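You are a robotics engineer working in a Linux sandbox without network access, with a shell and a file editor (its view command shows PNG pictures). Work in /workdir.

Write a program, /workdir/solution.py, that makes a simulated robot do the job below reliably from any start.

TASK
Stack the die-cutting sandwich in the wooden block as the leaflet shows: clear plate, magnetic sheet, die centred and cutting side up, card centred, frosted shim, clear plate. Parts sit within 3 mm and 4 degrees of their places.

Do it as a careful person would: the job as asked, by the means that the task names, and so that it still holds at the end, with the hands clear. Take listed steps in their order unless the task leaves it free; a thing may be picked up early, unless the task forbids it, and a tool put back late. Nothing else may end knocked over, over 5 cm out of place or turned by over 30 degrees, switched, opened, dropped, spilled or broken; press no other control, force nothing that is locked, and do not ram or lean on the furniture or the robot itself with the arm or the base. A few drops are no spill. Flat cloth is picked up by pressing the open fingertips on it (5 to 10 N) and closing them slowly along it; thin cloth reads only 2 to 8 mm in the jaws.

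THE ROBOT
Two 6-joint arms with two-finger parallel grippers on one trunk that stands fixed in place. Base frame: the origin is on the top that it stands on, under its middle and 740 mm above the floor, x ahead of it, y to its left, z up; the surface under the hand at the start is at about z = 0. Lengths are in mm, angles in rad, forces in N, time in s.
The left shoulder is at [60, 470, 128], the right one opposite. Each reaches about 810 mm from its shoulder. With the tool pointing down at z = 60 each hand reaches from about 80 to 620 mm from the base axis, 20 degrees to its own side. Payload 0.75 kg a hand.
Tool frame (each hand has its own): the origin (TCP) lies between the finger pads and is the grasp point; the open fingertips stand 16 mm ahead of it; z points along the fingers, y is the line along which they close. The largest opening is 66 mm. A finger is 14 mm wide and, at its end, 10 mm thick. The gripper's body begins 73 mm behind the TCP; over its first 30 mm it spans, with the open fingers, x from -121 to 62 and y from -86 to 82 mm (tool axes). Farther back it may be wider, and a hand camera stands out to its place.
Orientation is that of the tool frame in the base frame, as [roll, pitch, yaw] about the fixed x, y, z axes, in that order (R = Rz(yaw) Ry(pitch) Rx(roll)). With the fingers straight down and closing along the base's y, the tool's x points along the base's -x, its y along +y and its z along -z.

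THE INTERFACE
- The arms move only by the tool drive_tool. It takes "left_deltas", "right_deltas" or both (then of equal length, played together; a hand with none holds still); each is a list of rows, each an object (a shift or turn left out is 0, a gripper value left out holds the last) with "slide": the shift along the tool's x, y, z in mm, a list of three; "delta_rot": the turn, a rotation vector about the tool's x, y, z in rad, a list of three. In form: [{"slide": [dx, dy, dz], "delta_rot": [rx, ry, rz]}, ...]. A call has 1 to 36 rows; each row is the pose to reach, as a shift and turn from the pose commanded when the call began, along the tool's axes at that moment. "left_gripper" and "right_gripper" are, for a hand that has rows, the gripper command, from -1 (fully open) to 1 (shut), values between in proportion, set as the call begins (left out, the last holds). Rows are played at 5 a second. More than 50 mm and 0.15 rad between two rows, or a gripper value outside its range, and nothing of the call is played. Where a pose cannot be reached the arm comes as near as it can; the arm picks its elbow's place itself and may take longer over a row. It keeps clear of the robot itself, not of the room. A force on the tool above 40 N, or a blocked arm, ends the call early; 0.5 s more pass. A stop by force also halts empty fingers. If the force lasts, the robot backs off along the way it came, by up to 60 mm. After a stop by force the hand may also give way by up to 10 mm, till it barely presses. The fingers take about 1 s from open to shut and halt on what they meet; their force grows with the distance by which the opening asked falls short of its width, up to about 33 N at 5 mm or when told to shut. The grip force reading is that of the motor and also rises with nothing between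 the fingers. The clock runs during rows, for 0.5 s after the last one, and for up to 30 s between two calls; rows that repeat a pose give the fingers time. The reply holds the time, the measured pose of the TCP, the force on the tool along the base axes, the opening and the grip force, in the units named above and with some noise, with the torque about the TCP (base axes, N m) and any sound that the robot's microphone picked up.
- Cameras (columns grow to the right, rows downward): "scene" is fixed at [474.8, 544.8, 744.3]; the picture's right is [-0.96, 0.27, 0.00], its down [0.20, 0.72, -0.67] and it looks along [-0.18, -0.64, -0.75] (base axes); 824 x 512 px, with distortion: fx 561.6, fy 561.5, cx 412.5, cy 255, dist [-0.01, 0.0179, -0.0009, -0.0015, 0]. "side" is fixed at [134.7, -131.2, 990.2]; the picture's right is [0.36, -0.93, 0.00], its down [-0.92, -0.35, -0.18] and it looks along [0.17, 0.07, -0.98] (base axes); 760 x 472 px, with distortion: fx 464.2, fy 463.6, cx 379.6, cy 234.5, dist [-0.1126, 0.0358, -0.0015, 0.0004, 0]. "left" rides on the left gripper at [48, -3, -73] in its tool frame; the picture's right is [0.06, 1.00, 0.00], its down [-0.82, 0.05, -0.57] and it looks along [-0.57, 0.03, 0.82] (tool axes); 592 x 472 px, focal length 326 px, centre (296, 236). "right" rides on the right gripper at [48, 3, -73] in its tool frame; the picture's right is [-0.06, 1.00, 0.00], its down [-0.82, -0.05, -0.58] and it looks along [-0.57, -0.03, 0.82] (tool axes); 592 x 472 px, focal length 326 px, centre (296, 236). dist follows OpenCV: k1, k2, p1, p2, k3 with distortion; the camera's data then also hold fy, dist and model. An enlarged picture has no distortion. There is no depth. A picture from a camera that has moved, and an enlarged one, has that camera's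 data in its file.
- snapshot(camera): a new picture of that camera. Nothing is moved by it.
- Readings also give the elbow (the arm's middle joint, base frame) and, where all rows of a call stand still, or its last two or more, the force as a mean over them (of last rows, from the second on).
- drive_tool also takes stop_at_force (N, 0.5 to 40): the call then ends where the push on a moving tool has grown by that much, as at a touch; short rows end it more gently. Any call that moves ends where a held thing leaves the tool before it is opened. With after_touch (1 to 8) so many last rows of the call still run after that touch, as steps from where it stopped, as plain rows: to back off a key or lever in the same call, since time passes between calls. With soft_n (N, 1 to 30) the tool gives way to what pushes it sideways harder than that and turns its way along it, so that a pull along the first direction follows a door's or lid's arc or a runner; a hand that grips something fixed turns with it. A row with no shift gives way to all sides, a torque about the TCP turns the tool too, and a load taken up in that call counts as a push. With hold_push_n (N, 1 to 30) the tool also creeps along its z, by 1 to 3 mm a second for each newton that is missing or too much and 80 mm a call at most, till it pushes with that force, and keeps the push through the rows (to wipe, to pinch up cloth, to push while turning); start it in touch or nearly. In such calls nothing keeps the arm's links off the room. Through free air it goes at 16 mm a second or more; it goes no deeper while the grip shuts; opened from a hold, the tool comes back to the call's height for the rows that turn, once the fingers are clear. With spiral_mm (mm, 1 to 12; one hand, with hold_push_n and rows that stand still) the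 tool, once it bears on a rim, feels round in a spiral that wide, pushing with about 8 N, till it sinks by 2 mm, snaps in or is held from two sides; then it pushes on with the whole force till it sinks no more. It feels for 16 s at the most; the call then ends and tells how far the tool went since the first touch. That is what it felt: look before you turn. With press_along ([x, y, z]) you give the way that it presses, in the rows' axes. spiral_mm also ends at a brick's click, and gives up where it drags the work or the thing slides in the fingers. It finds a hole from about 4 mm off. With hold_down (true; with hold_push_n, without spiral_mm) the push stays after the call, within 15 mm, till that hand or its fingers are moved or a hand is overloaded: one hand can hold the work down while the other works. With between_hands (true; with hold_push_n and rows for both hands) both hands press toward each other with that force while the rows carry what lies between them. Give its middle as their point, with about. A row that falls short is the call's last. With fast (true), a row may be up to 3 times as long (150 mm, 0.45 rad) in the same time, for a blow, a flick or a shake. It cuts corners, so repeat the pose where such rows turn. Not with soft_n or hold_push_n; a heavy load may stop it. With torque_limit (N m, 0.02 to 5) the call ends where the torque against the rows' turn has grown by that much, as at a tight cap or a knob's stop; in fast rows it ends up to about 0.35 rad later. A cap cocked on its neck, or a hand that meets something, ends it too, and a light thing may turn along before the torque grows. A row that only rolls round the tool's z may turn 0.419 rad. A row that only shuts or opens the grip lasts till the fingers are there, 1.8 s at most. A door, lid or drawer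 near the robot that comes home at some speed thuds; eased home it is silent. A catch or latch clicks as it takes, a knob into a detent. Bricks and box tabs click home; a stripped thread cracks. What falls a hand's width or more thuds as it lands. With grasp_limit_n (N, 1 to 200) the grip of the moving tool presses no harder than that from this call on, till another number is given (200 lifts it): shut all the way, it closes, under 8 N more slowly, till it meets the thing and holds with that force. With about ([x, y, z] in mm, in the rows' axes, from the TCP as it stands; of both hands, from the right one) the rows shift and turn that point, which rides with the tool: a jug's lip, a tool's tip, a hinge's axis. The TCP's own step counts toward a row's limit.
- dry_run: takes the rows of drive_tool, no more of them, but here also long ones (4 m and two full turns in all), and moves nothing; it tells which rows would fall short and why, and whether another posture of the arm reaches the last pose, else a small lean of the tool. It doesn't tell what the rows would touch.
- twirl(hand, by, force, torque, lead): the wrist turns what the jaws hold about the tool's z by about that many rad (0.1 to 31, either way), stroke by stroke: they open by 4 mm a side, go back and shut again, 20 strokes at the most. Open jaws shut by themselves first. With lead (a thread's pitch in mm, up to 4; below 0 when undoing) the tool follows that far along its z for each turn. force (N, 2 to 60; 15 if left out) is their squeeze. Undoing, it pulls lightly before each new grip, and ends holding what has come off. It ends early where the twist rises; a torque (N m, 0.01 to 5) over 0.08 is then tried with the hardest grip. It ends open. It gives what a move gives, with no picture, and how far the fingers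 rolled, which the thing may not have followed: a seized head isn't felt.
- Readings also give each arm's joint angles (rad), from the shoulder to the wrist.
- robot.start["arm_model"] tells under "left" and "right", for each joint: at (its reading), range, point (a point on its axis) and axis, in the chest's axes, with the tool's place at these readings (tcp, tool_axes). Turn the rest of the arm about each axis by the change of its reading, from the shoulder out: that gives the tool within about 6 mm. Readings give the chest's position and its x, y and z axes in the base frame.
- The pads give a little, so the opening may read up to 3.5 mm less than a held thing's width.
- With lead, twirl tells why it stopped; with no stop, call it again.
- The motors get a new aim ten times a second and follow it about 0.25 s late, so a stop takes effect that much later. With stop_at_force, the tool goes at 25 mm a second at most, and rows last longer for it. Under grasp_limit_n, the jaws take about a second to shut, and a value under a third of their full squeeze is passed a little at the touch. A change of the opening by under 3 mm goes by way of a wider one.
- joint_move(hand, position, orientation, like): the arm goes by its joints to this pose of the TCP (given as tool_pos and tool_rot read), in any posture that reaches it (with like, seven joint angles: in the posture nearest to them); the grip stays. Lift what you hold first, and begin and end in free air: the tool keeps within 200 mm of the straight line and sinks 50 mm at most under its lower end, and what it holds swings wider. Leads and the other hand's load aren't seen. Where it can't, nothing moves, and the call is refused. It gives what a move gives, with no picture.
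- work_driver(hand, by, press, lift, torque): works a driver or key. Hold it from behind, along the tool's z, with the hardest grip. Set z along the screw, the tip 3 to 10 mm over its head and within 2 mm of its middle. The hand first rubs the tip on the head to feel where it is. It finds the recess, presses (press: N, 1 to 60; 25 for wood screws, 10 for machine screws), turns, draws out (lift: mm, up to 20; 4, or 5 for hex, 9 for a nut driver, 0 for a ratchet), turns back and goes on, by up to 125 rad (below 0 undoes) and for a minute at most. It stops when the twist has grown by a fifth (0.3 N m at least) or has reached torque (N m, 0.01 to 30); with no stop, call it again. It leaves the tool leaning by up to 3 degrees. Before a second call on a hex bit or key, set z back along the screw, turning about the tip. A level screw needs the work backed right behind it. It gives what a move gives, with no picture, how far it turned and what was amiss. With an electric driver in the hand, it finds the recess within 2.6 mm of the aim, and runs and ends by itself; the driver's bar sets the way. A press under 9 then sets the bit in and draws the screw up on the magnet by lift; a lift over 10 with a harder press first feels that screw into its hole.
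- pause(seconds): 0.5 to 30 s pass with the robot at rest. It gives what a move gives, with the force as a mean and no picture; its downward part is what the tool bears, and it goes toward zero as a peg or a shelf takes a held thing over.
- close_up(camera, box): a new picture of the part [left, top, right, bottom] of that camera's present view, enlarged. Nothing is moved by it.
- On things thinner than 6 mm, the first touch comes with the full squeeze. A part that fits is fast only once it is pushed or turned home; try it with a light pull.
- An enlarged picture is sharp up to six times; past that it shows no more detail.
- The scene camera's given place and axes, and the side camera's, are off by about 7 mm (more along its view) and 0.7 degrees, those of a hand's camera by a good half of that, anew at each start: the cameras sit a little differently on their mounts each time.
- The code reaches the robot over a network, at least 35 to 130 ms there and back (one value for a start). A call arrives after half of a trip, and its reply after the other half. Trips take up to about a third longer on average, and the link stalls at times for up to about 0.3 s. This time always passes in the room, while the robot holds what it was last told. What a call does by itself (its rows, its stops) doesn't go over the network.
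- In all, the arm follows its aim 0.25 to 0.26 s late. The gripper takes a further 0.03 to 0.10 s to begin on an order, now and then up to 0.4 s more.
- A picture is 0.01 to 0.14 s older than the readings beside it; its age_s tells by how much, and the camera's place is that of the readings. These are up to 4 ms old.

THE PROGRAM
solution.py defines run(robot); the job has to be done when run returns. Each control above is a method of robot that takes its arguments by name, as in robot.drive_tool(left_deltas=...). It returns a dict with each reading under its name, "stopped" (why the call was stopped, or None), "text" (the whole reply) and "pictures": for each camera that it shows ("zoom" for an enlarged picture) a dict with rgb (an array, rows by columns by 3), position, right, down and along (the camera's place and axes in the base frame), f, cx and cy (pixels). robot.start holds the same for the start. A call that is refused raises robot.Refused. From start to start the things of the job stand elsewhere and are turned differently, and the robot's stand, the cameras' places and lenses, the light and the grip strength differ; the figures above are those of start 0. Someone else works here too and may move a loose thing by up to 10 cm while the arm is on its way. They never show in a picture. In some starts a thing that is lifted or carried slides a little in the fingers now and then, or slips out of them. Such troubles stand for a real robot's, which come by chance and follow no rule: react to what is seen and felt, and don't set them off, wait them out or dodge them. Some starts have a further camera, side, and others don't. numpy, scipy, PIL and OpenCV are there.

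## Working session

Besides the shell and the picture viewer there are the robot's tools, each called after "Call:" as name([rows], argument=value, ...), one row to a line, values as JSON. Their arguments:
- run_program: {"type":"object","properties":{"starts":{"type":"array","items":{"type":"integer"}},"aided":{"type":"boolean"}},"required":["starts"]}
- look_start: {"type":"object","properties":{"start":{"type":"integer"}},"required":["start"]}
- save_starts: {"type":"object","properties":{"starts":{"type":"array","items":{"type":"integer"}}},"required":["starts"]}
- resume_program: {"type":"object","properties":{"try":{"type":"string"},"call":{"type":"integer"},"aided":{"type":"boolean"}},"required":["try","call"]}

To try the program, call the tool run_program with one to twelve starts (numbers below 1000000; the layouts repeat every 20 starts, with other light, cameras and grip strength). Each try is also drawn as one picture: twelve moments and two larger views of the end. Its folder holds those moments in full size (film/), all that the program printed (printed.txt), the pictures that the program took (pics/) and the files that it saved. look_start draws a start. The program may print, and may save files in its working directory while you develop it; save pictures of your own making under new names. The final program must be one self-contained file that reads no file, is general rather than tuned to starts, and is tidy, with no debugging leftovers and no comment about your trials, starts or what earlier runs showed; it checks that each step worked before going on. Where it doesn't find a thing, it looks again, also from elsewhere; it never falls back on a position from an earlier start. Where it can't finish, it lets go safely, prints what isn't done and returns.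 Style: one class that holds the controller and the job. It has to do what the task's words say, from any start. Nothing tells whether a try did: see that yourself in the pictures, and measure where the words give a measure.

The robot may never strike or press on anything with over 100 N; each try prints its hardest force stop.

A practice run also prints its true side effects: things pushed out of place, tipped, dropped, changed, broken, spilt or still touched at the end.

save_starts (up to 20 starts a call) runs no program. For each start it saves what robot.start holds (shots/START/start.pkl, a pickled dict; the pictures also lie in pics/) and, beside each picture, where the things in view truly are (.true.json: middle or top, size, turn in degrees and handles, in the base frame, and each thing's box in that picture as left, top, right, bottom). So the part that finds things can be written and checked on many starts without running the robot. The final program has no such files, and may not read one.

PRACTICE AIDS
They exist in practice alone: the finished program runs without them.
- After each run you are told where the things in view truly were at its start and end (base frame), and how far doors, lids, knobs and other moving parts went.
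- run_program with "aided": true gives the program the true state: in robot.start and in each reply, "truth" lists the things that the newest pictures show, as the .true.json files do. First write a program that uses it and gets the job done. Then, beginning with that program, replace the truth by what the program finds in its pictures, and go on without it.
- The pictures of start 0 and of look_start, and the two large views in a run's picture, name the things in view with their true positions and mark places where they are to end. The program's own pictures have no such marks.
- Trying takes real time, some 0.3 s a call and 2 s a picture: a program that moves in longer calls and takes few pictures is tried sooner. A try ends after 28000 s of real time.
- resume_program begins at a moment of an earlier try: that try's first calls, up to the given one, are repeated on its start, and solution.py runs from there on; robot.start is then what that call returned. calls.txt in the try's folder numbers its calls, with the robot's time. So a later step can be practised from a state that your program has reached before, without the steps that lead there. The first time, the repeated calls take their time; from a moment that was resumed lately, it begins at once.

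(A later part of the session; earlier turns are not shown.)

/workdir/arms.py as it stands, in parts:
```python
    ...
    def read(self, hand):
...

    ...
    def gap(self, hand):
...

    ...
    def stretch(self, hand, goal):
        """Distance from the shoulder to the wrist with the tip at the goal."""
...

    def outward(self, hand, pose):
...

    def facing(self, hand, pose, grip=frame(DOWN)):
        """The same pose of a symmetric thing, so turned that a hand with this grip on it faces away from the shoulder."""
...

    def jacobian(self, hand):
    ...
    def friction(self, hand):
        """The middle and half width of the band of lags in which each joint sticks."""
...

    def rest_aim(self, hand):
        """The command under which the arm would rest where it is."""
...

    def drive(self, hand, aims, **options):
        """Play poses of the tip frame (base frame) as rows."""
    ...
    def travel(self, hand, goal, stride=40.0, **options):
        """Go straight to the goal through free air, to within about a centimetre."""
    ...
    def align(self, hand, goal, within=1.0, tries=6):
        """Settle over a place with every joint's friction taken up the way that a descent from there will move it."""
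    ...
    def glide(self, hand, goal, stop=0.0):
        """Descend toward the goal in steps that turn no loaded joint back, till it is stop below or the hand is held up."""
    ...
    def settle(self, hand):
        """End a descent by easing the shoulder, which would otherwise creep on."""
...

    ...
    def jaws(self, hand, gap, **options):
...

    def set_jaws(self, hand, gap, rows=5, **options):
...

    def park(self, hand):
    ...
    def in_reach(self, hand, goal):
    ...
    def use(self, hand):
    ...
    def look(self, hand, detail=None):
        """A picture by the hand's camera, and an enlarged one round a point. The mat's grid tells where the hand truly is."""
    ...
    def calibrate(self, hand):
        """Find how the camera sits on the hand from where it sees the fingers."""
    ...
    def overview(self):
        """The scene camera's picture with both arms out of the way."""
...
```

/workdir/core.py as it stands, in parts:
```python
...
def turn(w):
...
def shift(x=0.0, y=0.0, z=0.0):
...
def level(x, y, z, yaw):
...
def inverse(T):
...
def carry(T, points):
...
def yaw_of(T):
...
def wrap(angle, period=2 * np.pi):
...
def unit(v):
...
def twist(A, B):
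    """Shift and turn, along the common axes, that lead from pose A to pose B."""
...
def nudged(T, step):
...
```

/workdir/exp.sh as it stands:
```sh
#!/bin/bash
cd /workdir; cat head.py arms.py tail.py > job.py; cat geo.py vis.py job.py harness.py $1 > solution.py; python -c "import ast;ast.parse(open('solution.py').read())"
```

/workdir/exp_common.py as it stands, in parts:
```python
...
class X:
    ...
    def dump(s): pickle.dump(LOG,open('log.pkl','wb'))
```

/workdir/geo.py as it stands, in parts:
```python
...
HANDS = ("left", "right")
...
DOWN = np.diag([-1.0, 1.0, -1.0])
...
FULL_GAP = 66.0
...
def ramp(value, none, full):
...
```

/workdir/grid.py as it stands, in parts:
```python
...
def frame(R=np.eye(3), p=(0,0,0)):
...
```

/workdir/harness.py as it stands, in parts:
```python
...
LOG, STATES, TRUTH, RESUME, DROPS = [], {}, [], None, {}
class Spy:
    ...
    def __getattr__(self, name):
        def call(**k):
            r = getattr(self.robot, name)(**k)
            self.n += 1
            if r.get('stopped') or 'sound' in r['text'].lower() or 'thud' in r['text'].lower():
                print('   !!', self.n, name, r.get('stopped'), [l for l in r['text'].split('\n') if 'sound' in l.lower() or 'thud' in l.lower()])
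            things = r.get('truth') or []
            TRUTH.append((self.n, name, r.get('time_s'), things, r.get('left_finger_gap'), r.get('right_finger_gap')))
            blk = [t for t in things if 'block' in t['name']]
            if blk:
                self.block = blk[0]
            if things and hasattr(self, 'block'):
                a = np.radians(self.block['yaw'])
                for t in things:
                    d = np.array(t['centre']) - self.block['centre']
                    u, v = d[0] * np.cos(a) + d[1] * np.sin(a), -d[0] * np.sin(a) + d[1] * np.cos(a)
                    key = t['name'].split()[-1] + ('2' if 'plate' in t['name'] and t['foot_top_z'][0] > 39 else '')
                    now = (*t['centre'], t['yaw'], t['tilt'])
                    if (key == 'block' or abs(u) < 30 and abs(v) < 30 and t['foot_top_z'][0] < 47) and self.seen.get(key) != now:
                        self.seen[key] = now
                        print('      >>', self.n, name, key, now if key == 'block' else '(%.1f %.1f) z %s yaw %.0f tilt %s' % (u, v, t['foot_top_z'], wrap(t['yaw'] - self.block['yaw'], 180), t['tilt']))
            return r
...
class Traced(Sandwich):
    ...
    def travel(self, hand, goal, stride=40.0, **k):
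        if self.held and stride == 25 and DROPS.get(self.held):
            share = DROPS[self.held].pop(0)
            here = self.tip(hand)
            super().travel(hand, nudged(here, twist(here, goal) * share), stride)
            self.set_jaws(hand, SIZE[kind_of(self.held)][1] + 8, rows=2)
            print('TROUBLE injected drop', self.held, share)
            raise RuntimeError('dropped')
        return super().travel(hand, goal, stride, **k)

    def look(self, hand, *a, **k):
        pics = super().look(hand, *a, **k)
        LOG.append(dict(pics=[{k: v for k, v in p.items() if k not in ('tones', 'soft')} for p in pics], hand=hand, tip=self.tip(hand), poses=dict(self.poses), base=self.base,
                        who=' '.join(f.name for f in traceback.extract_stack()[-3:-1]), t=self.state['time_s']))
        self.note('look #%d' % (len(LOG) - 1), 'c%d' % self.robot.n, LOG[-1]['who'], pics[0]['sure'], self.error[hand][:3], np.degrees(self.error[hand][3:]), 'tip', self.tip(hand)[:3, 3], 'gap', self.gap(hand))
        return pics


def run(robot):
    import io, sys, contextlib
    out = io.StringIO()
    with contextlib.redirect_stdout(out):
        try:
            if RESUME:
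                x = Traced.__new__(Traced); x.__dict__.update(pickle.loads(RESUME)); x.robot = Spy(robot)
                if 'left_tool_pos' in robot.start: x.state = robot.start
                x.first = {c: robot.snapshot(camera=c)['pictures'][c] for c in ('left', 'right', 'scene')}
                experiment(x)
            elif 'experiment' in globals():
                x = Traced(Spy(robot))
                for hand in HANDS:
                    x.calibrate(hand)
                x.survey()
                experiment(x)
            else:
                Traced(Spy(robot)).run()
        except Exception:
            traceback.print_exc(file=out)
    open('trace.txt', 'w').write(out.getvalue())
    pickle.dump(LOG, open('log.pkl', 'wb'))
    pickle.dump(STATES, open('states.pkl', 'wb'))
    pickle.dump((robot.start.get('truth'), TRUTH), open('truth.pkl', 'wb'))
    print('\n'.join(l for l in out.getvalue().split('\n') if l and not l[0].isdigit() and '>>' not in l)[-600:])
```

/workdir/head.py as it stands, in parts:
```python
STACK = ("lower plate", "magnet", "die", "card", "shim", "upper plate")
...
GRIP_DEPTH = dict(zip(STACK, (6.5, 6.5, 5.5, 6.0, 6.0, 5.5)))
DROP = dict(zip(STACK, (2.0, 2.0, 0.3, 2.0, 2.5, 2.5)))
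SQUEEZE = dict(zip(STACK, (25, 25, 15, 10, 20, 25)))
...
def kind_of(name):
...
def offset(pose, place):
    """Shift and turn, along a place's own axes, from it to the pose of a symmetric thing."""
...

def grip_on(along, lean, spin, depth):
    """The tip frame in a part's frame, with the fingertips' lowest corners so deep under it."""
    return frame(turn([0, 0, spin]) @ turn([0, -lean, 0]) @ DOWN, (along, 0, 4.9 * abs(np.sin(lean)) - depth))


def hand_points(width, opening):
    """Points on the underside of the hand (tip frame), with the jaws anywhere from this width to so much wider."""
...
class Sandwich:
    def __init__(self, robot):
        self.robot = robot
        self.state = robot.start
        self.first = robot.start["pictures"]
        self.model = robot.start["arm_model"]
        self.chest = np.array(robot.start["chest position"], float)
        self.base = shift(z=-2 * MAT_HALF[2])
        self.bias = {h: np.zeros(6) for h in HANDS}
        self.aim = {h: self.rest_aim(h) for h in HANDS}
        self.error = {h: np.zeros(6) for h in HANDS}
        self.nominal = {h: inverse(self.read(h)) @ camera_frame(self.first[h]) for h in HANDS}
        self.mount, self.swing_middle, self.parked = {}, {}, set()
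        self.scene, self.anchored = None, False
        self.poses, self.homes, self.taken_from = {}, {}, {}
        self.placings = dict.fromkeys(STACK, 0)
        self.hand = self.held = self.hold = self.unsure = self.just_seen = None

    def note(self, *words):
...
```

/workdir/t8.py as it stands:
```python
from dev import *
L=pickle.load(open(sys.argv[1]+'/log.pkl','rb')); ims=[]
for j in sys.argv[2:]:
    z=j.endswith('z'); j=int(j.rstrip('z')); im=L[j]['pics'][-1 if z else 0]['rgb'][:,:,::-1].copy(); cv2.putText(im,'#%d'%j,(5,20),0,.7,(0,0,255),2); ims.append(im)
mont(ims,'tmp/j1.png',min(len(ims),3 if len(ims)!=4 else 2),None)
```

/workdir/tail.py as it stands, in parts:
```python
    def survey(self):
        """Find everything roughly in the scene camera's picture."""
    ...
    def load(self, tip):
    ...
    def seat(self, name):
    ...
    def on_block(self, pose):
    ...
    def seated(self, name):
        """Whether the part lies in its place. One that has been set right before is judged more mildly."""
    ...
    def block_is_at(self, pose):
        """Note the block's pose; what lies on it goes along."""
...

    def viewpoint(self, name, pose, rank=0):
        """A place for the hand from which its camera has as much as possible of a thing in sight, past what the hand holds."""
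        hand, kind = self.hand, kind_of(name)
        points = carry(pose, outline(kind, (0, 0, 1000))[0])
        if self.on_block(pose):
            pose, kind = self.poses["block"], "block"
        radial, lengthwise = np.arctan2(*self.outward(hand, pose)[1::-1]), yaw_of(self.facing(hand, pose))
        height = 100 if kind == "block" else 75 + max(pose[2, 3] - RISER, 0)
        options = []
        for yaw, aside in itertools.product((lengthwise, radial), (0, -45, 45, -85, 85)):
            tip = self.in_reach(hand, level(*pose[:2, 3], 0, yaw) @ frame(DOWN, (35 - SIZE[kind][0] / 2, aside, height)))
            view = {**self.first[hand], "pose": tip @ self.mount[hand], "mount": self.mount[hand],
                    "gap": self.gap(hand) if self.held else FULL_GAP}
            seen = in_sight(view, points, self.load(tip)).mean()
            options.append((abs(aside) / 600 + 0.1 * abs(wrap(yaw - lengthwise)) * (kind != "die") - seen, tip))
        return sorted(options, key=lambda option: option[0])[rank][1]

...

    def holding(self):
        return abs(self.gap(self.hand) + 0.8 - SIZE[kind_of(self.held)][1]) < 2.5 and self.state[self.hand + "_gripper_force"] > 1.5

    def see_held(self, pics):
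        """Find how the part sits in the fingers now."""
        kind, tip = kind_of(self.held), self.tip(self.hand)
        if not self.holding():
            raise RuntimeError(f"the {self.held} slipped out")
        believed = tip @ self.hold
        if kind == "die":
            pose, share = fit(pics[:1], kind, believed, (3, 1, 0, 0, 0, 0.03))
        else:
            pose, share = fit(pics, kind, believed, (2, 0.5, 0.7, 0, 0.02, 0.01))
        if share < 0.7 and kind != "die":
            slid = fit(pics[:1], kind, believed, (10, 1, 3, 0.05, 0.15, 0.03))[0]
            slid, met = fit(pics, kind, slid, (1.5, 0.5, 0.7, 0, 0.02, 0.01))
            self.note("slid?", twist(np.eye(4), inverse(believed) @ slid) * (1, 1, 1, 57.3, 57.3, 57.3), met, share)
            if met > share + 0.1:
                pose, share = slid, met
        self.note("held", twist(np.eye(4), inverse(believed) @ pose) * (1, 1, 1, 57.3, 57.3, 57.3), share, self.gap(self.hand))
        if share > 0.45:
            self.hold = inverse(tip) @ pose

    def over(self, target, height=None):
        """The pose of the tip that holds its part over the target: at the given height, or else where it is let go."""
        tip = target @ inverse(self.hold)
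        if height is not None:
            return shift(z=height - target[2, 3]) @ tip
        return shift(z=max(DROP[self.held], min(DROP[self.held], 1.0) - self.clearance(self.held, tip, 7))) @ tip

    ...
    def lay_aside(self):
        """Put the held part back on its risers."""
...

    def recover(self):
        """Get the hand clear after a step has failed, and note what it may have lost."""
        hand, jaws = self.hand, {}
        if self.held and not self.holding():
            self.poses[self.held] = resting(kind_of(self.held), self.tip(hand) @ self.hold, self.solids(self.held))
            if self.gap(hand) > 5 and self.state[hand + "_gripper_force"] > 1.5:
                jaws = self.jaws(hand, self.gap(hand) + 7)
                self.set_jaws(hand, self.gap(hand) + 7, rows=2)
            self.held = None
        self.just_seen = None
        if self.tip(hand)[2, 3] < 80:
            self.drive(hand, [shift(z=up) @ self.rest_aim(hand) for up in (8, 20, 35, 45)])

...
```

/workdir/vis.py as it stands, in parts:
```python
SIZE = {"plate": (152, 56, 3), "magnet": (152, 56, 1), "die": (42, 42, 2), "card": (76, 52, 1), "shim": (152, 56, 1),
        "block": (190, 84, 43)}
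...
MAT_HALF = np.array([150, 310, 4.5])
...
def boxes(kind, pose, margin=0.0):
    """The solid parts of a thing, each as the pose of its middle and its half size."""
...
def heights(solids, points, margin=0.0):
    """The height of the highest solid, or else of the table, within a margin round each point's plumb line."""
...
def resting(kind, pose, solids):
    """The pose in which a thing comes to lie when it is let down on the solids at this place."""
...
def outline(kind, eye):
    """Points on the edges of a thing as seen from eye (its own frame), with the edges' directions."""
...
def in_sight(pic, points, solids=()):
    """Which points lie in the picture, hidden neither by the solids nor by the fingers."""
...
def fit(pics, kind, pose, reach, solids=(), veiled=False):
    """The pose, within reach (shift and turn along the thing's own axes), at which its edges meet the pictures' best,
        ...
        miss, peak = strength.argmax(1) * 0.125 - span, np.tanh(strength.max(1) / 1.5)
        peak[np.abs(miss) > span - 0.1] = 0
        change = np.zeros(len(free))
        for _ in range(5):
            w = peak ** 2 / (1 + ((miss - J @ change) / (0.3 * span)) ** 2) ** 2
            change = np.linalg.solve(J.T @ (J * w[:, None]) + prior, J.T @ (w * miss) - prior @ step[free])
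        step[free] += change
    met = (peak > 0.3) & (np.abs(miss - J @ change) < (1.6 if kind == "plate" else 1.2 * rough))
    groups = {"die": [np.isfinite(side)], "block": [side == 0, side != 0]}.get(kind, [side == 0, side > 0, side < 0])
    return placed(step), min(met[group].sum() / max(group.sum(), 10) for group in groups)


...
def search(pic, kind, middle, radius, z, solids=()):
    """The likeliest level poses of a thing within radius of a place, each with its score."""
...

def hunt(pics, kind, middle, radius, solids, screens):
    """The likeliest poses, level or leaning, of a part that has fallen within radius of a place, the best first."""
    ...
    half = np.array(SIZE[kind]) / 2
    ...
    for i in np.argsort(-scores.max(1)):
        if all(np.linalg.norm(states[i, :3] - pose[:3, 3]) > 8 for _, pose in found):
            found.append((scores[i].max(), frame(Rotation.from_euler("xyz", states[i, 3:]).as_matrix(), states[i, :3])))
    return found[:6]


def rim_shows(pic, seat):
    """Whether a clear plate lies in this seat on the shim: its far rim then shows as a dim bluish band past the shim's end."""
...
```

View /workdir/tmp/j1.png

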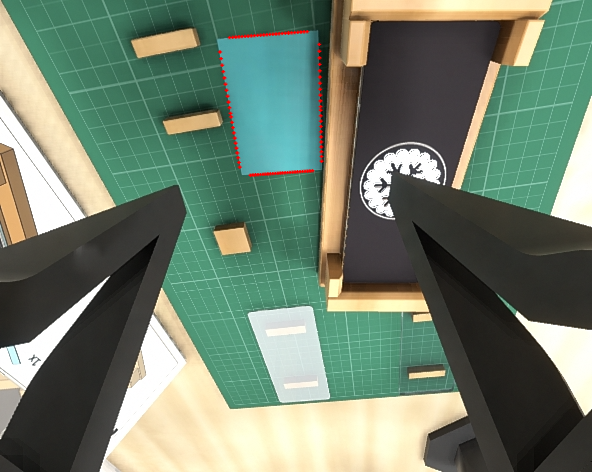

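```bash
cd /workdir && python - <<'E'
import re
h=open('head.py').read()
h=re.sub(r"GRIP_DEPTH = .*\nDROP = .*\nSQUEEZE = .*\n", "GRIP_DEPTH = dict(zip(STACK, (7.0, 7.0, 5.5, 6.5, 7.0, 6.0)))\nSQUEEZE = 20\nRELEASE_GAP = 1.5\n", h)
h=h.replace('''def grip_on(along, lean, spin, depth):
    """The tip frame in a part's frame, with the fingertips' lowest corners so deep under it."""
    return frame(turn([0, 0, spin]) @ turn([0, -lean, 0]) @ DOWN, (along, 0, 4.9 * abs(np.sin(lean)) - depth))
''','''def near(pose, place, across, up=np.inf, tilt=np.inf):
    off = offset(pose, place)
    return np.hypot(*off[:2]) < across and abs(off[2]) < up and np.hypot(*off[3:5]) < tilt


def grip_on(along, lean, spin):
    """The tip frame in a part's frame, with the fingertips' lowest corners level with its underside."""
    return frame(turn([0, 0, spin]) @ turn([0, -lean, 0]) @ DOWN, (along, 0, 4.9 * abs(np.sin(lean))))
''')
h=h.replace("        self.hand = self.held","        self.doubted = set()\n        self.hand = self.held")
open('head.py','w').write(h)

v=open('vis.py').read()
v=v.replace('''{"die": [np.isfinite(side)], "block": [side == 0, side != 0]}.get(kind, [side == 0, side > 0, side < 0])''',
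 '''[side < 2] if kind == "die" else [side == 0, side != 0] if kind in ("block", "plate") else [side == 0, side > 0, side < 0]''')
open('vis.py','w').write(v)

t=open('tail.py').read()
a=t.index("    def viewpoint("); b=t.index("    def holding(")
mid='''    def viewpoint(self, name, pose, earlier):
        """A place for the hand, away from those of earlier pictures, from which its camera has the most of a thing in sight."""
        hand, kind = self.hand, kind_of(name)
        points, screens = carry(pose, outline(kind, (0, 0, 1000))[0]), boxes("block", self.poses["block"], -1) * (name != "block")
        if name != "block" and near(pose, self.seat(name), 15):
            pose, kind, screens = self.poses["block"], "block", []
        radial, lengthwise = np.arctan2(*self.outward(hand, pose)[1::-1]), yaw_of(self.facing(hand, pose))
        height = 100 if kind == "block" else 75 if near(pose, self.homes[name], 15) else 105
        options = []
        for yaw, aside in itertools.product((lengthwise, radial, radial - 0.8, radial + 0.8), (0, -45, 45, -85, 85)):
            tip = self.in_reach(hand, level(*pose[:2, 3], 0, yaw) @ frame(DOWN, (35 - SIZE[kind][0] / 2, aside, height)))
            view = {**self.first[hand], "pose": tip @ self.mount[hand], "mount": self.mount[hand],
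                    "gap": self.gap(hand) if self.held else FULL_GAP}
            seen = in_sight(view, points, screens + self.load(tip)).mean()
            again = sum(ramp(np.linalg.norm(twist(view["pose"], pic["pose"])[:2]), 90, 30) for pic in earlier)
            options.append((abs(aside) / 600 + 0.1 * abs(wrap(yaw - (radial if kind == "die" else lengthwise))) + again - seen, tip))
        return min(options, key=lambda option: option[0])[1]

    def view(self, name, place, earlier=()):
        """Pictures of a place from close by. Those of the block are also used to check where it is."""
        if not self.held:
            self.use(min(HANDS, key=lambda hand: max(self.stretch(hand, place @ frame(DOWN)), 620) + (hand != self.hand)))
        self.travel(self.hand, self.viewpoint(name, place, earlier), **({} if self.held else self.jaws(self.hand, FULL_GAP)))
        closing = name == STACK[-1] and self.on_block(place)
        pics = self.look(self.hand, carry(self.facing(self.hand, self.seat(name)), (75, 0, 2)) if closing else None)
        if name != "block" and near(place, self.poses["block"], 110):
            pose, share = self.fitted(pics[:1], "block", self.poses["block"], (4, 4, 0, 0, 0, 0.03))
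            if share < 0.55 and self.on_block(place):
                pose, share = self.recognise(pics[:1], "block", self.poses["block"])
            if share > 0.55:
                self.block_is_at(pose)
        return pics

    def mistaken(self, name, pose):
        """Whether a pose found for a clear plate is that of another part with the same outline."""
        return "plate" in name and any(
            near(pose, self.poses[other], *((5, 5, 0.1) if self.on_block(pose) else (15, 10, 0.2)))
            for other in STACK if other != name and SIZE[kind_of(other)][0] > 100)

    def fitted(self, pics, name, guess, reach):
        pose, share = fit(pics, kind_of(name), guess, reach, self.solids(name, opaque=True))
        return pose, 0.0 if self.mistaken(name, pose) else share

    def lying_near(self, pics, name, guess):
        """The pose of a thing that rests on what is under it near the guess, and how well its edges are met."""
        kind, solids = kind_of(name), self.solids(name)
        pose, share = self.fitted(pics, name, resting(kind, guess, solids), (12, 12, 0, 0, 0, 0.12))
        rest = resting(kind, pose, solids)
        if not near(rest, pose, np.inf, 0.5, 0.01):
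            pose, share = self.fitted(pics, name, rest, (8, 8, 0, 0, 0, 0.05))
        if kind == "block" and share < 0.8:
            free, met = self.fitted(pics, name, pose, (3, 3, 3, 0.03, 0.03, 0.02))
            if met > share + 0.15:
                return free, met - 0.1
        return pose, share

    def recognise(self, pics, name, place, radius=120):
        """The best pose for a thing in these pictures within radius of a place, however it lies, and how well it is met."""
        kind, solids = kind_of(name), self.solids(name)
        if kind == "block":
            guesses = search(pics[-1], kind, place[:3, 3], radius + 30, 0, self.load(self.tip(self.hand)))
            return max((self.lying_near(pics, name, guess) for _, guess in guesses), key=lambda option: option[1])
        options = [(place, 0.0)]
        for _, guess in hunt(pics, kind, place[:3, 3], radius, solids, self.solids(name, opaque=True), lambda pose: not self.mistaken(name, pose)):
            free, met = self.fitted(pics, name, guess, (3, 3, 3, 0.1, 0.1 if kind == "die" else 0.04, 0.04))
            options.append((free, met - 0.1))
            rests = (level(*free[:2, 3], 0, yaw_of(free)), resting(kind, free, solids))
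            options += [self.fitted(pics, name, rest, (3, 3, 0, 0, 0, 0.03)) for rest in rests if near(rest, free, 1, 4, 0.3 if kind == "die" else 0.1)]
        self.note("options", *[(np.r_[p[:3, 3], np.degrees(np.arccos(p[2, 2]))].round().astype(int).tolist(), round(float(s), 2)) for p, s in options[1:]])
        return max(options, key=lambda option: option[1])

    def places(self, name):
        """Where else to look for a thing, the likeliest place first."""
        last = self.poses[name]
        origin = self.taken_from.get(name, last)
        yield nudged(last, np.r_[twist(last, origin)[:2] / 2, 0, 0, 0, 0])
        yield origin
        for _, pose in search(self.overview(), kind_of(name), np.zeros(2), 360, 0)[:3]:
            if (np.abs(pose[:2, 3]) < MAT_HALF[:2] + 60).all():
                yield pose
        yield self.poses["block"]
        for y, x in itertools.product((-200, -70, 70, 200), (-70, 70)):
            yield level(x, y, 0, np.pi / 2)

    def seek(self, name, pic):
        """The pose of a thing that isn't lying as expected: the first that holds good from two sides, or else the best."""
        best, taken = (None, 0.35), [pic]
        for place in itertools.chain([self.poses[name]], self.places(name)):
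            pics = self.view(name, place, taken)[:1] if pic is None else [pic]
            (pose, share), pic = self.recognise(pics, name, place), None
            for _ in range(2):
                self.note("seek", name, len(pics), pose[:3, 3], np.degrees(offset(pose, level(0, 0, 0, 0))[3:]), share)
                if share > 0.25 and (len(pics) == 1 or share < 0.7):
                    pics = self.view(name, pose, pics)[:1] + pics
                    pose, share = self.recognise(pics[:2], name, pose, 40)
            taken += pics
            best = max(best, (pose, share), key=lambda option: option[1])
            if share > 0.55:
                break
        if best[0] is None:
            raise LookupError(f"the {name} isn't to be found")
        return best[0]

    def locate(self, name):
        """Find a thing with the hand's camera and note its pose."""
        seating = name != "block" and near(self.poses[name], self.seat(name), 15)
        pics = self.view(name, self.seat(name) if seating else self.poses[name])
        place = self.seat(name) if seating else self.poses[name]
        if seating and name == STACK[-1]:
            pose, share = place, float(rim_shows(pics[-1], place))
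        else:
            pose, share = self.lying_near(pics[:1], name, place)
        self.note("recognise", name, pose[:3, 3], np.degrees(offset(pose, level(0, 0, 0, 0))[3:]), share)
        as_expected = name == "block" or near(pose, place if seating else self.homes[name], 15, 1.5, 0.04)
        if share < (0.6 if name in ("block", "die") else 0.7) or not as_expected:
            pose = self.seek(name, pics[0])
        if name == "block":
            return self.block_is_at(pose)
        if name == "die":
            turned = yaw_of(pose) - yaw_of(self.poses[name])
            pose = pose @ level(0, 0, 0, wrap(turned, np.pi / 3) - turned)
        self.poses[name] = pose
        self.doubted.discard(name)
        if name not in self.taken_from and near(pose, self.homes[name], 15, 1):
            self.homes[name] = pose
        if name in STACK[-2:] and self.seated(name):
            card, share = fit(pics[:1], "card", self.poses["card"], (12, 6, 0, 0, 0, 0.12), veiled=True)
            self.note("veiled card", offset(card, self.seat("card"))[[0, 1, 5]] * (1, 1, 57.3), share)
            if share > 0.6:
                self.poses["card"] = card
        if self.on_block(pose):
            self.note("OFFSET", name, offset(pose, self.seat(name)) * (1, 1, 1, 57.3, 57.3, 57.3), self.seated(name))

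    # Taking and setting down

    def clearance(self, name, tip, opening, margin=4.0, width=None):
        """How far the hand could sink from this pose, keeping a margin to what stands higher than the fingertips."""
        points, solids = carry(tip, hand_points(SIZE[kind_of(name)][1] if width is None else width, opening)), self.solids(name)
        under, beside = heights(solids, points, 1.5), heights(solids, points, margin)
        return (points[:, 2] - np.where(beside > tip[2, 3] + 5, beside, under)).min()

    def hover(self, name, tip, gap):
        """Come to rest over a pose of the tip, higher than whatever stands near it."""
        hand, height = self.hand, max(12, 7 - self.clearance(name, tip, 12, margin=14, width=max(gap - 12, 0)))
        self.travel(hand, self.in_reach(hand, shift(z=max(height + 14, 58 - tip[2, 3])) @ tip), **self.jaws(hand, gap))
        self.look(hand)
        self.align(hand, shift(z=height) @ tip, within=1.5)

    def plan(self, name, target):
        """The cost, hand, grip, spare opening and depth with which the part is best taken to be set down at the target."""
        kind, options = kind_of(name), []
        spins = np.radians(np.arange(15, 180, 30) if kind == "die" else (0,))
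        alongs = np.arange(-0.8, 0.81, 0.1) * SIZE[kind][0] / 2 if kind != "die" else (0,)
        for hand, along, lean, spin in itertools.product(HANDS, alongs, np.radians(np.arange(-20, 41, 5)), spins):
            grip = grip_on(along, lean, spin)
            pose = self.facing(hand, self.poses[name], grip)
            roll = np.arctan2((pose @ grip)[2, 1], -(pose @ grip)[2, 2])
            grip = grip @ frame(turn([roll, 0, 0])) @ shift(z=SIZE[kind][1] / 2 * abs(np.sin(roll)))
            tips = [pose @ grip, self.facing(hand, target, grip) @ grip]
            stretches = np.array([self.stretch(hand, shift(z=20) @ tip) for tip in tips])
            cost = (np.maximum(stretches - (545, 520), 0) ** 2).sum() / 400 + 3 * np.maximum(stretches - 585, 0).sum()
            cost += sum(17 * np.arccos(min(1, -tip[2, 2])) ** 2 + 0.26 * (1 + self.outward(hand, tip) @ tip[:3, 0]) ** 2 for tip in tips)
            cost += (along / 15) ** 2 + 0.7 * (hand != self.hand) + 4 * (kind == "die" and abs(np.cos(spin)) > 0.3)
            options += [(cost + 8 * (opening < 12), hand, grip, opening, tips) for opening in (12, 7) if abs(roll) < 0.38]
        best = (np.inf, None, None, None, 0.0)
        for cost, hand, grip, opening, (taking, setting) in sorted(options, key=lambda option: option[0]):
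            if cost >= best[0]:
                break
            room = self.clearance(name, taking, opening, opening / 3)
            if room > -0.6 and self.clearance(name, shift(z=2.5 + grip[2, 3].clip(None, 0) * -2) @ setting, 7) > 0:
                depth = np.clip(room - 1, 0, GRIP_DEPTH[name])
                askew = min((grip[0, 3] / 10) ** 2 + (grip[0, 2] / 0.04) ** 2 + (grip[1, 2] / 0.04) ** 2, 20) * (room < 1.3)
                best = min(best, (cost + askew + 1.5 * max(5 - depth, 0), hand, grip, opening, depth), key=lambda option: option[0])
        if best[1]:
            self.note("plan", name, best[0], best[1], best[2][:3, 3], np.degrees(np.arcsin(best[2][:2, 2])), np.degrees(yaw_of(best[2])), best[3], best[4])
        return best

    def pick(self, name, grip, opening):
        """Take the part by its long edges, as deep as there is room for, and note its pose in the tip frame."""
        hand, kind = self.hand, kind_of(name)
        pose = self.facing(hand, self.poses[name], grip)
        self.hover(name, pose @ grip, SIZE[kind][1] + opening)
        pose, share = fit(self.look(hand), kind, pose, (4, 4, 0, 0, 0, 0.02), self.solids(name, opaque=True))
        self.note("hover", name, pose[:3, 3], share)
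        if share < 0.25:
            raise RuntimeError(f"the {name} is no longer where it was")
        room = max(self.clearance(name, pose @ grip, opening, 1.5), 0)
        overhang = self.on_block(pose) and kind != "die"  # a press there would tip the stack
        sink = min(room - 1, GRIP_DEPTH[name]) if room > 1.3 else room + (not overhang)
        self.unsure, self.taken_from[name], self.poses[name] = name, pose, pose
        self.glide(hand, shift(z=-sink) @ pose @ grip)
        self.settle(hand)
        self.set_jaws(hand, 0, rows=8, grasp_limit_n=SQUEEZE)
        self.held, self.hold = name, inverse(self.tip(hand)) @ pose
        self.hold[1, 3] = 0
        self.note("shut", name, self.gap(hand), twist(grip, inverse(self.hold))[:3], room)
        if not self.holding():
            raise RuntimeError(f"the fingers missed the {name}")

    def way_out(self, name):
        """The shortest slide that leaves the part lying flat on the mat with room for the fingers, or else the longest."""
        kind, pose, solids = kind_of(name), self.poses[name], self.solids(name)
        length, width, _ = SIZE[kind]
        beside = np.array([np.mgrid[-14:15:4, -1:1:21j, 0:1].reshape(3, -1).T * (1, width / 2 + 24, 1) + (along * length, 0, 0)
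                           for along in ((0,) if kind == "die" else (-0.2, 0, 0.2))])
        options = []
        for angle in yaw_of(self.poses["block"]) + np.radians(np.arange(0, 360, 15)):
            step, last = np.array([np.cos(angle), np.sin(angle), 0]), max(resting(kind, pose, solids)[2, 3], pose[2, 3])
            for slide in range(12, 120, 6):
                there = resting(kind, shift(*step * slide) @ pose, solids)
                if there[2, 3] > last + 0.5 or (np.abs(there[:2, 3]) > MAT_HALF[:2] - 30).any():
                    break
                last = there[2, 3]
                free = last < 0.1 and not heights(solids, carry(there, beside)).any(1).all()
                room = min(np.hypot(*np.maximum(np.abs(carry(inverse(self.poses["block"]), point)[:2]) - (95, 42), 0)) for point in carry(there, beside[:, 0]))
                far = min(self.stretch(hand, there @ frame(DOWN)) for hand in HANDS)
                options.append(((slide if free else 300 + slide / 2 + 5 * last - 4 * min(room, 30)) + 3 * max(0, far - 530), step * slide))
        if not options:
            raise RuntimeError(f"the {name} is caught where it lies")
        return min(options, key=lambda option: option[0])[1]

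    def pressing_pose(self, name, way):
        """The hand and the pose of its shut fingertips on the part, low on one that leans, from which it is free to slide."""
        pose, (length, width, height) = self.poses[name], SIZE[kind_of(name)]
        spots = carry(pose, np.mgrid[-0.4:0.4:5j, -0.38:0.38:5j, 1:2].reshape(3, -1).T * (length, width, height))
        options = []
        for hand, spot, lean, spin in itertools.product(HANDS, spots, np.radians((0, 10, 20, 30)), (-0.8, 0, 0.8)):
            tip = level(*spot, np.arctan2(*self.outward(hand, pose)[1::-1])) @ grip_on(0, lean, spin)
            far = max(self.stretch(hand, shift(*part * way) @ tip) for part in (0, 1))
            aside = np.linalg.norm(np.cross(spot - pose[:3, 3], unit(way))) + 0.3 * np.linalg.norm(spot - pose[:3, 3])
            options.append((max(0, far - 550) + 30 * lean + 3 * (hand != self.hand) + abs(spin) + 2 * spot[2] + 0.3 * aside, hand, tip))
        for _, hand, tip in sorted(options, key=lambda option: option[0]):
            sliding = (shift(*part * (way + (0, 0, height - tip[2, 3]))) @ tip for part in (0, 0.5, 1))
            if all(self.clearance(name, there, 0, 6, width=0) > -1 for there in sliding):
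                return hand, tip
        raise RuntimeError(f"the {name} is out of the fingers' reach")

    def drag(self, name):
        """Slide a part that can't be gripped into the open, with the shut fingertips pressed on it."""
        way = self.way_out(name)
        hand, tip = self.pressing_pose(name, way)
        self.note("DRAG", name, hand, way, tip[:3, 3])
        self.use(hand)
        self.hover(name, tip, 0)
        self.unsure = name
        self.doubt_stack(self.poses[name])
        self.glide(hand, shift(z=0.5) @ tip)
        self.drive(hand, [self.aim[hand]] * 5, hold_push_n=4)
        step = self.base[:3, :3].T @ (1.15 * way + 7 * unit(way))
        shares = np.linspace(0, 1, min(int(np.linalg.norm(step) / 2.5), 35) + 1)
        self.drive(hand, [shift(*step * share) @ self.aim[hand] for share in shares], hold_push_n=4)
        self.poses[name] = resting(kind_of(name), shift(*way) @ self.poses[name], self.solids(name))
        self.drive(hand, [shift(z=up) @ self.aim[hand] for up in (10, 20, 35, 50, 60)])
        J, (middle, band) = self.jacobian(hand), self.friction(hand)
        risen = nudged(self.read(hand), J @ (middle + band * np.sign(np.linalg.solve(J, np.r_[0, 0, 1, 0, 0, 0]))))
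        self.aim[hand] = self.aim[hand] @ shift(z=(inverse(self.aim[hand]) @ risen)[2, 3])  # pushing has moved the command

'''
t=t[:a]+mid+t[b:]
t=t.replace('''        return abs(self.gap(self.hand) + 0.8 - SIZE[kind_of(self.held)][1]) < 2.5 and self.state[self.hand + "_gripper_force"] > 1.5''',
'''        width = SIZE[kind_of(self.held)][1] * abs(self.hold[1, 1] if self.held != "die" else 1)
        return abs(self.gap(self.hand) + 0.8 - width) < 3 and self.state[self.hand + "_gripper_force"] > 1.5''')
t=t.replace("shift(z=max(DROP[self.held], min(DROP[self.held], 1.0) - self.clearance(self.held, tip, 7))) @ tip","shift(z=RELEASE_GAP + max(0, -self.clearance(self.held, tip, 7))) @ tip")
t=t.replace("(10, 1, 3, 0.05, 0.15, 0.03)","(10, 1, 8, 0.05, 0.15, 0.03)")
a=t.index("    def recover(")
t=t[:a]+'''    def doubt_stack(self, place):
        """What is stacked so far has to be checked again if this place of a mishap is close to it."""
        if near(place, self.poses["block"], 170):
            self.doubted |= {name for name in STACK if self.on_block(self.poses[name])}

    def recover(self):
        """Get the hand clear after a step has failed, and note what it may have lost or moved."""
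        hand = self.hand
        self.doubt_stack(self.tip(hand))
        if self.held and not self.holding():
            self.poses[self.held] = resting(kind_of(self.held), self.tip(hand) @ self.hold, self.solids(self.held))
            if self.gap(hand) > 5 and self.state[hand + "_gripper_force"] > 1.5:
                self.set_jaws(hand, self.gap(hand) + 7, rows=2)
            self.held = None
        self.just_seen = None
        if self.tip(hand)[2, 3] < 80:
            self.drive(hand, [shift(z=up) @ self.rest_aim(hand) for up in (8, 20, 35, 45)])

    # The job

    def next_part(self):
        """The part to be moved next and whether it goes to its seat, or is in the way there. None when all is done."""
        for i, name in enumerate(STACK):
            if not self.seated(name):
                in_the_way = [later for later in STACK[i + 1:] if self.on_block(self.poses[later])]
                return (in_the_way[-1], False) if in_the_way else (name, True)
        return None, False

    def route(self, name, to_seat):
        """The hand, grip and opening for a part, and whether it goes straight to its seat or first to its risers,
        where it can be gripped well."""
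        pose = self.poses[name]
        if to_seat:
            cost, hand, grip, opening, depth = self.plan(name, self.seat(name))
            firm = cost < 30 and depth > 4 and near(pose, level(*pose[:3, 3], 0), 1, tilt=0.06) and not self.on_block(pose)
            if hand and (firm or near(pose, self.homes[name], 8, 1, 0.03) or near(pose, self.seat(name), 15, 3, 0.1)):
                return hand, grip, opening, True
        return *self.plan(name, self.homes[name])[1:4], False

    def step(self):
        """Do the next thing that is needed. False when nothing is."""
        name, to_seat = self.next_part()
        if self.held:
            self.lay_aside()
        elif self.unsure:
            self.locate(self.unsure)
            self.just_seen, self.unsure = self.unsure, None
        elif name is None:
            return False
        else:
            hand, grip, opening, to_seat = self.route(name, to_seat)
            beneath = STACK[STACK.index(name) - 1]
            seen, self.just_seen = self.just_seen, None
            if to_seat and beneath in self.doubted and not self.on_block(self.poses[name]):
                self.unsure = beneath
            elif name != seen:
                self.use(hand or self.hand)
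                self.unsure = name
            elif hand is None:
                self.drag(name)
            else:
                self.use(hand)
                self.pick(name, grip, opening)
                self.place() if to_seat else self.lay_aside()
        return True

    def run(self):
        for hand in HANDS:
            self.calibrate(hand)
        self.survey()
        self.use(self.plan(STACK[0], self.seat(STACK[0]))[1] or HANDS[1])
        self.unsure = "block"
        self.finish()

    def finish(self):
        for _ in range(150):
            try:
                if not self.step():
                    break
            except LookupError as trouble:
                print("TROUBLE", trouble)
                break
            except (RuntimeError, self.robot.Refused) as trouble:
                print("TROUBLE", trouble)
                self.troubles = getattr(self, "troubles", 0) + 1
                if self.troubles > 14:
                    break
                self.recover()
        self.park(self.hand)
        print("not done:", [name for name in STACK if not self.seated(name)])


def run(robot):
    Sandwich(robot).run()
'''
open('tail.py','w').write(t)

v=open('vis.py').read()
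v=v.replace("def hunt(pics, kind, middle, radius, solids, screens):","def hunt(pics, kind, middle, radius, solids, screens, allowed):")
v=v.replace('''        if all(np.linalg.norm(states[i, :3] - pose[:3, 3]) > 8 for _, pose in found):
            found.append((scores[i].max(), frame(Rotation.from_euler("xyz", states[i, 3:]).as_matrix(), states[i, :3])))
    return found[:6]''','''        pose = frame(Rotation.from_euler("xyz", states[i, 3:]).as_matrix(), states[i, :3])
        if allowed(pose) and all(np.linalg.norm(twist(pose, other)[:3]) > 8 for _, other in found):
            found.append((scores[i].max(), pose))
    return found[:4]''')
open('vis.py','w').write(v)
E
cat > t24.py <<'E'
from dev import *
import cProfile,pstats
exec(open('head.py').read()+open('arms.py').read()+open('tail.py').read())
run,name=sys.argv[1:3]; idx=[int(a) for a in sys.argv[3:]]
L=pickle.load(open(f'runs/{run}/log.pkl','rb')); S=pickle.load(open(f'runs/{run}/states.pkl','rb'))
x=Sandwich.__new__(Sandwich); x.__dict__.update(S[max(S)]); x.poses=L[idx[0]]['poses']; x.held=None; x.note=print
pics=[L[i]['pics'][0] for i in idx]; t=time.time()
cProfile.run("p,s=x.recognise(pics,name,L[idx[0]]['tip'])",'tmp/prof'); print(time.time()-t)
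pstats.Stats('tmp/prof').sort_stats('cumtime').print_stats(12)
x.poses[name]=p; t=time.time(); print(x.route(name,True),time.time()-t); w=x.way_out(name); print(w,time.time()-t); print(x.pressing_pose(name,w),time.time()-t)
E
python t24.py 023_start7 card 25 | grep -v "^$" | cut -c1-170
```

```text
options ([27, -22, 0, 0], 0.9) ([27, -22, 0, 0], 1.0) ([27, -22, 0, 0], 1.0) ([28, -23, 6, 7], 0.22) ([28, -25, 19, 15], -0.01) ([21, -35, 24, 37], -0.1) ([19, -35, 24, 3
11.8564453125
Mon Dec 21 16:26:14 2026    tmp/prof
         489509 function calls (489392 primitive calls) in 11.845 seconds
   Ordered by: cumulative time
   List reduced from 348 to 12 due to restriction <12>
   ncalls  tottime  percall  cumtime  percall filename:lineno(function)
        1    0.299    0.299   11.110   11.110 <string>:529(hunt)
       13    0.362    0.028    5.639    0.434 <string>:553(score)
       28    0.395    0.014    4.879    0.174 <string>:549(gaps)
       41    2.708    0.066    2.709    0.066 <string>:543(placed)
       66    0.032    0.000    2.474    0.037 <string>:362(edge_strength)
       13    0.015    0.001    2.327    0.179 <string>:519(edge_tables)
      132    0.460    0.003    2.245    0.017 <string>:364(across)
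       41    0.001    0.000    2.209    0.054 <string>:546(cells)
      164    1.787    0.011    2.208    0.013 <string>:547(<genexpr>)
      306    0.128    0.000    1.777    0.006 {built-in method builtins.sum}
     1056    0.508    0.000    1.649    0.002 <string>:367(<genexpr>)
      792    0.183    0.000    1.140    0.001 <string>:77(sample)
(None, None, None, False) 7.635332345962524
[-10.44 -65.17   0.  ] 8.259026288986206
('right', array([[ -0.47,  -0.88,   0.  ,  27.43],
       [ -0.88,   0.47,   0.  , -21.96],
       [  0.  ,   0.  ,  -1.  ,   1.  ],
       [  0.  ,   0.  ,   0.  ,   1.  ]])) 8.378040552139282
```

```bash
cd /workdir && python - <<'E'
s=open('harness.py').read()
s=s.replace('''            blk = [t for t in things if 'block' in t['name']]''','''            for t in things:
                if 'board' in t['name']:
                    self.board = t
            self.things = things or getattr(self, 'things', [])
            blk = [t for t in things if 'block' in t['name']]''')
s=s.replace('''            share = DROPS[self.held].pop(0)
            here = self.tip(hand)
''','''            share = DROPS[self.held].pop(0)
            here = self.tip(hand)
            length = np.linalg.norm(twist(here, goal)[:2])
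            share = 1 - share * min(1, (80 if self.held in ('die', 'card') else 160) / length)
''')
s=s.replace('''    def look(self, hand, *a, **k):''','''    def true(self, name):
        b = getattr(self.robot, 'board', None)
        if not b:
            return []
        W = inverse(level(*b['centre'][:2], 9, wrap(np.radians(b['yaw']), np.pi / 2)))
        key = {'magnet': 'sheet', 'card': 'panel'}.get(name, kind_of(name))
        found = [(carry(W, t['centre']), t) for t in self.robot.things if t['name'].endswith(key)]
        return [(c.round().astype(int).tolist(), round(wrap(t['yaw'] + np.degrees(yaw_of(W)), 180)), t['tilt']) for c, t in sorted(found, key=lambda f: np.linalg.norm(f[0] - self.poses[name][:3, 3]))]

    def locate(self, name):
        n = len(LOG)
        try:
            super().locate(name)
        finally:
            if len(LOG) > n + 1:
                p = self.poses[name]
                self.note('FOUND', name, '#%d-%d' % (n, len(LOG) - 1), carry(p, (0, 0, SIZE[kind_of(name)][2] / 2)).round().astype(int).tolist(), round(wrap(np.degrees(yaw_of(p)), 180)), round(np.degrees(np.arccos(min(1, p[2, 2])))), 'TRUE', *self.true(name)[:1])

    def look(self, hand, *a, **k):''')
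s=s.replace("if k not in ('tones', 'soft')} for p in pics], hand=hand,","if k not in ('tones', 'soft')} for p in pics], homes=dict(self.homes), held=self.held, hold=self.hold, things=getattr(self.robot, 'things', None), board=getattr(self.robot, 'board', None), hand=hand,")
s=s.replace("    pickle.dump(LOG, open('log.pkl', 'wb'))\n","    for i in range(0, len(LOG), 20):\n        pickle.dump(LOG[i:i + 20], open('log%03d.pkl' % (i // 20), 'wb'))\n")
s=s.replace("[-600:])","[-150:])")
open('harness.py','w').write(s)
d=open('dev.py').read()
d+='''
def logs(run):
    import glob
    return sum((pickle.load(open(f,'rb')) for f in sorted(glob.glob(f'/workdir/runs/{run}/log*.pkl'))),[])
'''
open('dev.py','w').write(d)
t=open('t8.py').read().replace("pickle.load(open(sys.argv[1]+'/log.pkl','rb'))","logs(sys.argv[1])"); open('t8.py','w').write(t)
E
cat > drop.py <<'E'


_plain = run
def run(robot):
    import random
    r = random.Random(int(robot.start['left_tool_pos'][0] * 10))
    for name in STACK:
        DROPS[name] = [round(r.uniform(0.0, 1.0), 2)]
    _plain(robot)
E
cat > sm.sh <<'E'
#!/bin/bash
for r in "$@"; do echo "== $r $(tail -1 runs/$r/calls.txt | cut -d' ' -f1-3)"; grep -h "TROUBLE\|OFFSET.*False\|FOUND\|DRAG\|not done\|Error" runs/$r/trace.txt | grep -v "TROUBLE dropped" | sed 's/  */ /g; s/\[ /[/g; s/; the commanded pose is now the measured one//; s/TROUBLE the \(left\|right\) arm was stopped: stopped in row/STOP/; s/TROUBLE injected drop/drop/' | cut -c1-110 | uniq | head -${N-40}; done
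E
./exp.sh drop.py
```

```text
(no output)
```

Call:
run_program(starts=[2,3,10], aided=true)

```text
start 2: the program ran to its end; ended at 858 s after 230 calls; force stops 0; side effects: none; picture: runs/032_start2/film.png
truly, at the start (base frame, mm): lay-up block middle [181.0, -30.0, 31.0], turned 87.0 degrees; narrow cutting plate middle [140.0, 190.0, 19.0], turned -89.0 degrees; narrow magnetic sheet middle [274.0, -229.0, 18.0], turned -89.0 degrees; snowflake die middle [292.0, 41.0, 18.0], turned -89.0 degrees; card panel middle [293.0, -64.0, 18.0], turned -89.0 degrees; narrow frosted shim middle [270.0, 191.0, 18.0], turned -89.0 degrees; narrow cutting plate middle [144.0, -230.0, 19.0], turned -89.0 degrees
truly, at the end (base frame, mm): lay-up block middle [178.0, -31.0, 31.0], turned 85.0 degrees; narrow cutting plate middle [140.0, 190.0, 19.0], turned -89.0 degrees; narrow magnetic sheet middle [207.0, -170.0, 34.0], turned -103.0 degrees; snowflake die middle [291.0, 41.0, 18.0], turned -89.0 degrees; card panel middle [292.0, -64.0, 18.0], turned -89.0 degrees; narrow frosted shim middle [220.0, 194.0, 10.0], turned -90.0 degrees; narrow cutting plate middle [179.0, -31.0, 37.0], turned -95.0 degrees
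solution.py:991: RuntimeWarning: invalid value encountered in arccos
  self.note("options", *[(np.r_[p[:3, 3], np.degrees(np.arccos(p[2, 2]))].round().astype(int).tolist(), round(float(s), 2)) for p, s in options[1:]])
solution.py:991: RuntimeWarning: invalid value encountered in cast
  self.note("options", *[(np.r_[p[:3, 3], np.degrees(np.arccos(p[2, 2]))].round().astype(int).tolist(), round(float(s), 2)) for p, s in options[1:]])
E dropped
TROUBLE something is in the right hand's way
TROUBLE the magnet isn't to be found
not done: ['magnet', 'die', 'card', 'shim', 'upper plate']

start 3: the program ran to its end; ended at 891 s after 414 calls; force stops 0; side effects: none; picture: runs/032_start3/film.png
truly, at the start (base frame, mm): lay-up block middle [175.0, 16.0, 31.0], turned 93.0 degrees; narrow cutting plate middle [174.0, 249.0, 19.0], turned -88.0 degrees; narrow magnetic sheet middle [320.0, -165.0, 18.0], turned -88.0 degrees; snowflake die middle [330.0, 105.0, 18.0], turned -88.0 degrees; card panel middle [334.0, 1.0, 18.0], turned -88.0 degrees; narrow frosted shim middle [304.0, 255.0, 18.0], turned -88.0 degrees; narrow cutting plate middle [191.0, -170.0, 19.0], turned -88.0 degrees; sandwich leaflet middle [537.0, 70.0, 133.0], turned -90.0 degrees; green project board middle [257.0, 43.0, 9.0], turned -88.0 degrees
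truly, at the end (base frame, mm): lay-up block middle [167.0, 19.0, 31.0], turned 88.0 degrees; narrow cutting plate middle [174.0, 250.0, 19.0], turned -88.0 degrees; narrow magnetic sheet middle [231.0, -77.0, 10.0], turned -86.0 degrees; snowflake die middle [330.0, 106.0, 18.0], turned -88.0 degrees; card panel middle [334.0, 1.0, 18.0], turned -88.0 degrees; narrow frosted shim middle [304.0, 255.0, 18.0], turned -88.0 degrees; narrow cutting plate middle [168.0, 18.0, 37.0], turned -92.0 degrees
solution.py:991: RuntimeWarning: invalid value encountered in arccos
  self.note("options", *[(np.r_[p[:3, 3], np.degrees(np.arccos(p[2, 2]))].round().astype(int).tolist(), round(float(s), 2)) for p, s in options[1:]])
solution.py:991: RuntimeWarning: invalid value encountered in cast
  self.note("options", *[(np.r_[p[:3, 3], np.degrees(np.arccos(p[2, 2]))].round().astype(int).tolist(), round(float(s), 2)) for p, s in options[1:]])
ow 6 (right hand): the held thing left the tool; the commanded pose is now the measured one
not done: ['magnet', 'die', 'card', 'shim', 'upper plate']

start 10: the program ran to its end; ended at 1890 s after 588 calls; force stops 0; side effects: none; picture: runs/032_start10/film.png
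truly, at the start (base frame, mm): lay-up block middle [225.0, 70.0, 31.0], turned -90.0 degrees; narrow cutting plate middle [195.0, 280.0, 19.0], turned -90.0 degrees; narrow magnetic sheet middle [325.0, -140.0, 18.0], turned -90.0 degrees; snowflake die middle [345.0, 130.0, 18.0], turned -90.0 degrees; card panel middle [345.0, 25.0, 18.0], turned -90.0 degrees; narrow frosted shim middle [325.0, 280.0, 18.0], turned -90.0 degrees; narrow cutting plate middle [195.0, -140.0, 19.0], turned -90.0 degrees; green project board middle [270.0, 70.0, 9.0], turned -90.0 degrees; sandwich leaflet middle [544.0, 53.0, 133.0], turned -89.0 degrees
truly, at the end (base frame, mm): lay-up block middle [202.0, 74.0, 31.0], turned -106.0 degrees; narrow cutting plate middle [195.0, 280.0, 19.0], turned -90.0 degrees; narrow magnetic sheet middle [202.0, 73.0, 39.0], turned -106.0 degrees; snowflake die middle [263.0, 93.0, 20.0], turned -99.0 degrees; card panel middle [345.0, 25.0, 18.0], turned -90.0 degrees; narrow frosted shim middle [325.0, 280.0, 18.0], turned -90.0 degrees; narrow cutting plate middle [202.0, 73.0, 37.0], turned -106.0 degrees
solution.py:991: RuntimeWarning: invalid value encountered in arccos
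  self.note("options", *[(np.r_[p[:3, 3], np.degrees(np.arccos(p[2, 2]))].round().astype(int).tolist(), round(float(s), 2)) for p, s in options[1:]])
solution.py:991: RuntimeWarning: invalid value encountered in cast
  self.note("options", *[(np.r_[p[:3, 3], np.degrees(np.arccos(p[2, 2]))].round().astype(int).tolist(), round(float(s), 2)) for p, s in options[1:]])
ed one
TROUBLE injected drop die 0.6279223169434632
TROUBLE dropped
TROUBLE the die isn't to be found
not done: ['die', 'card', 'shim', 'upper plate']
```

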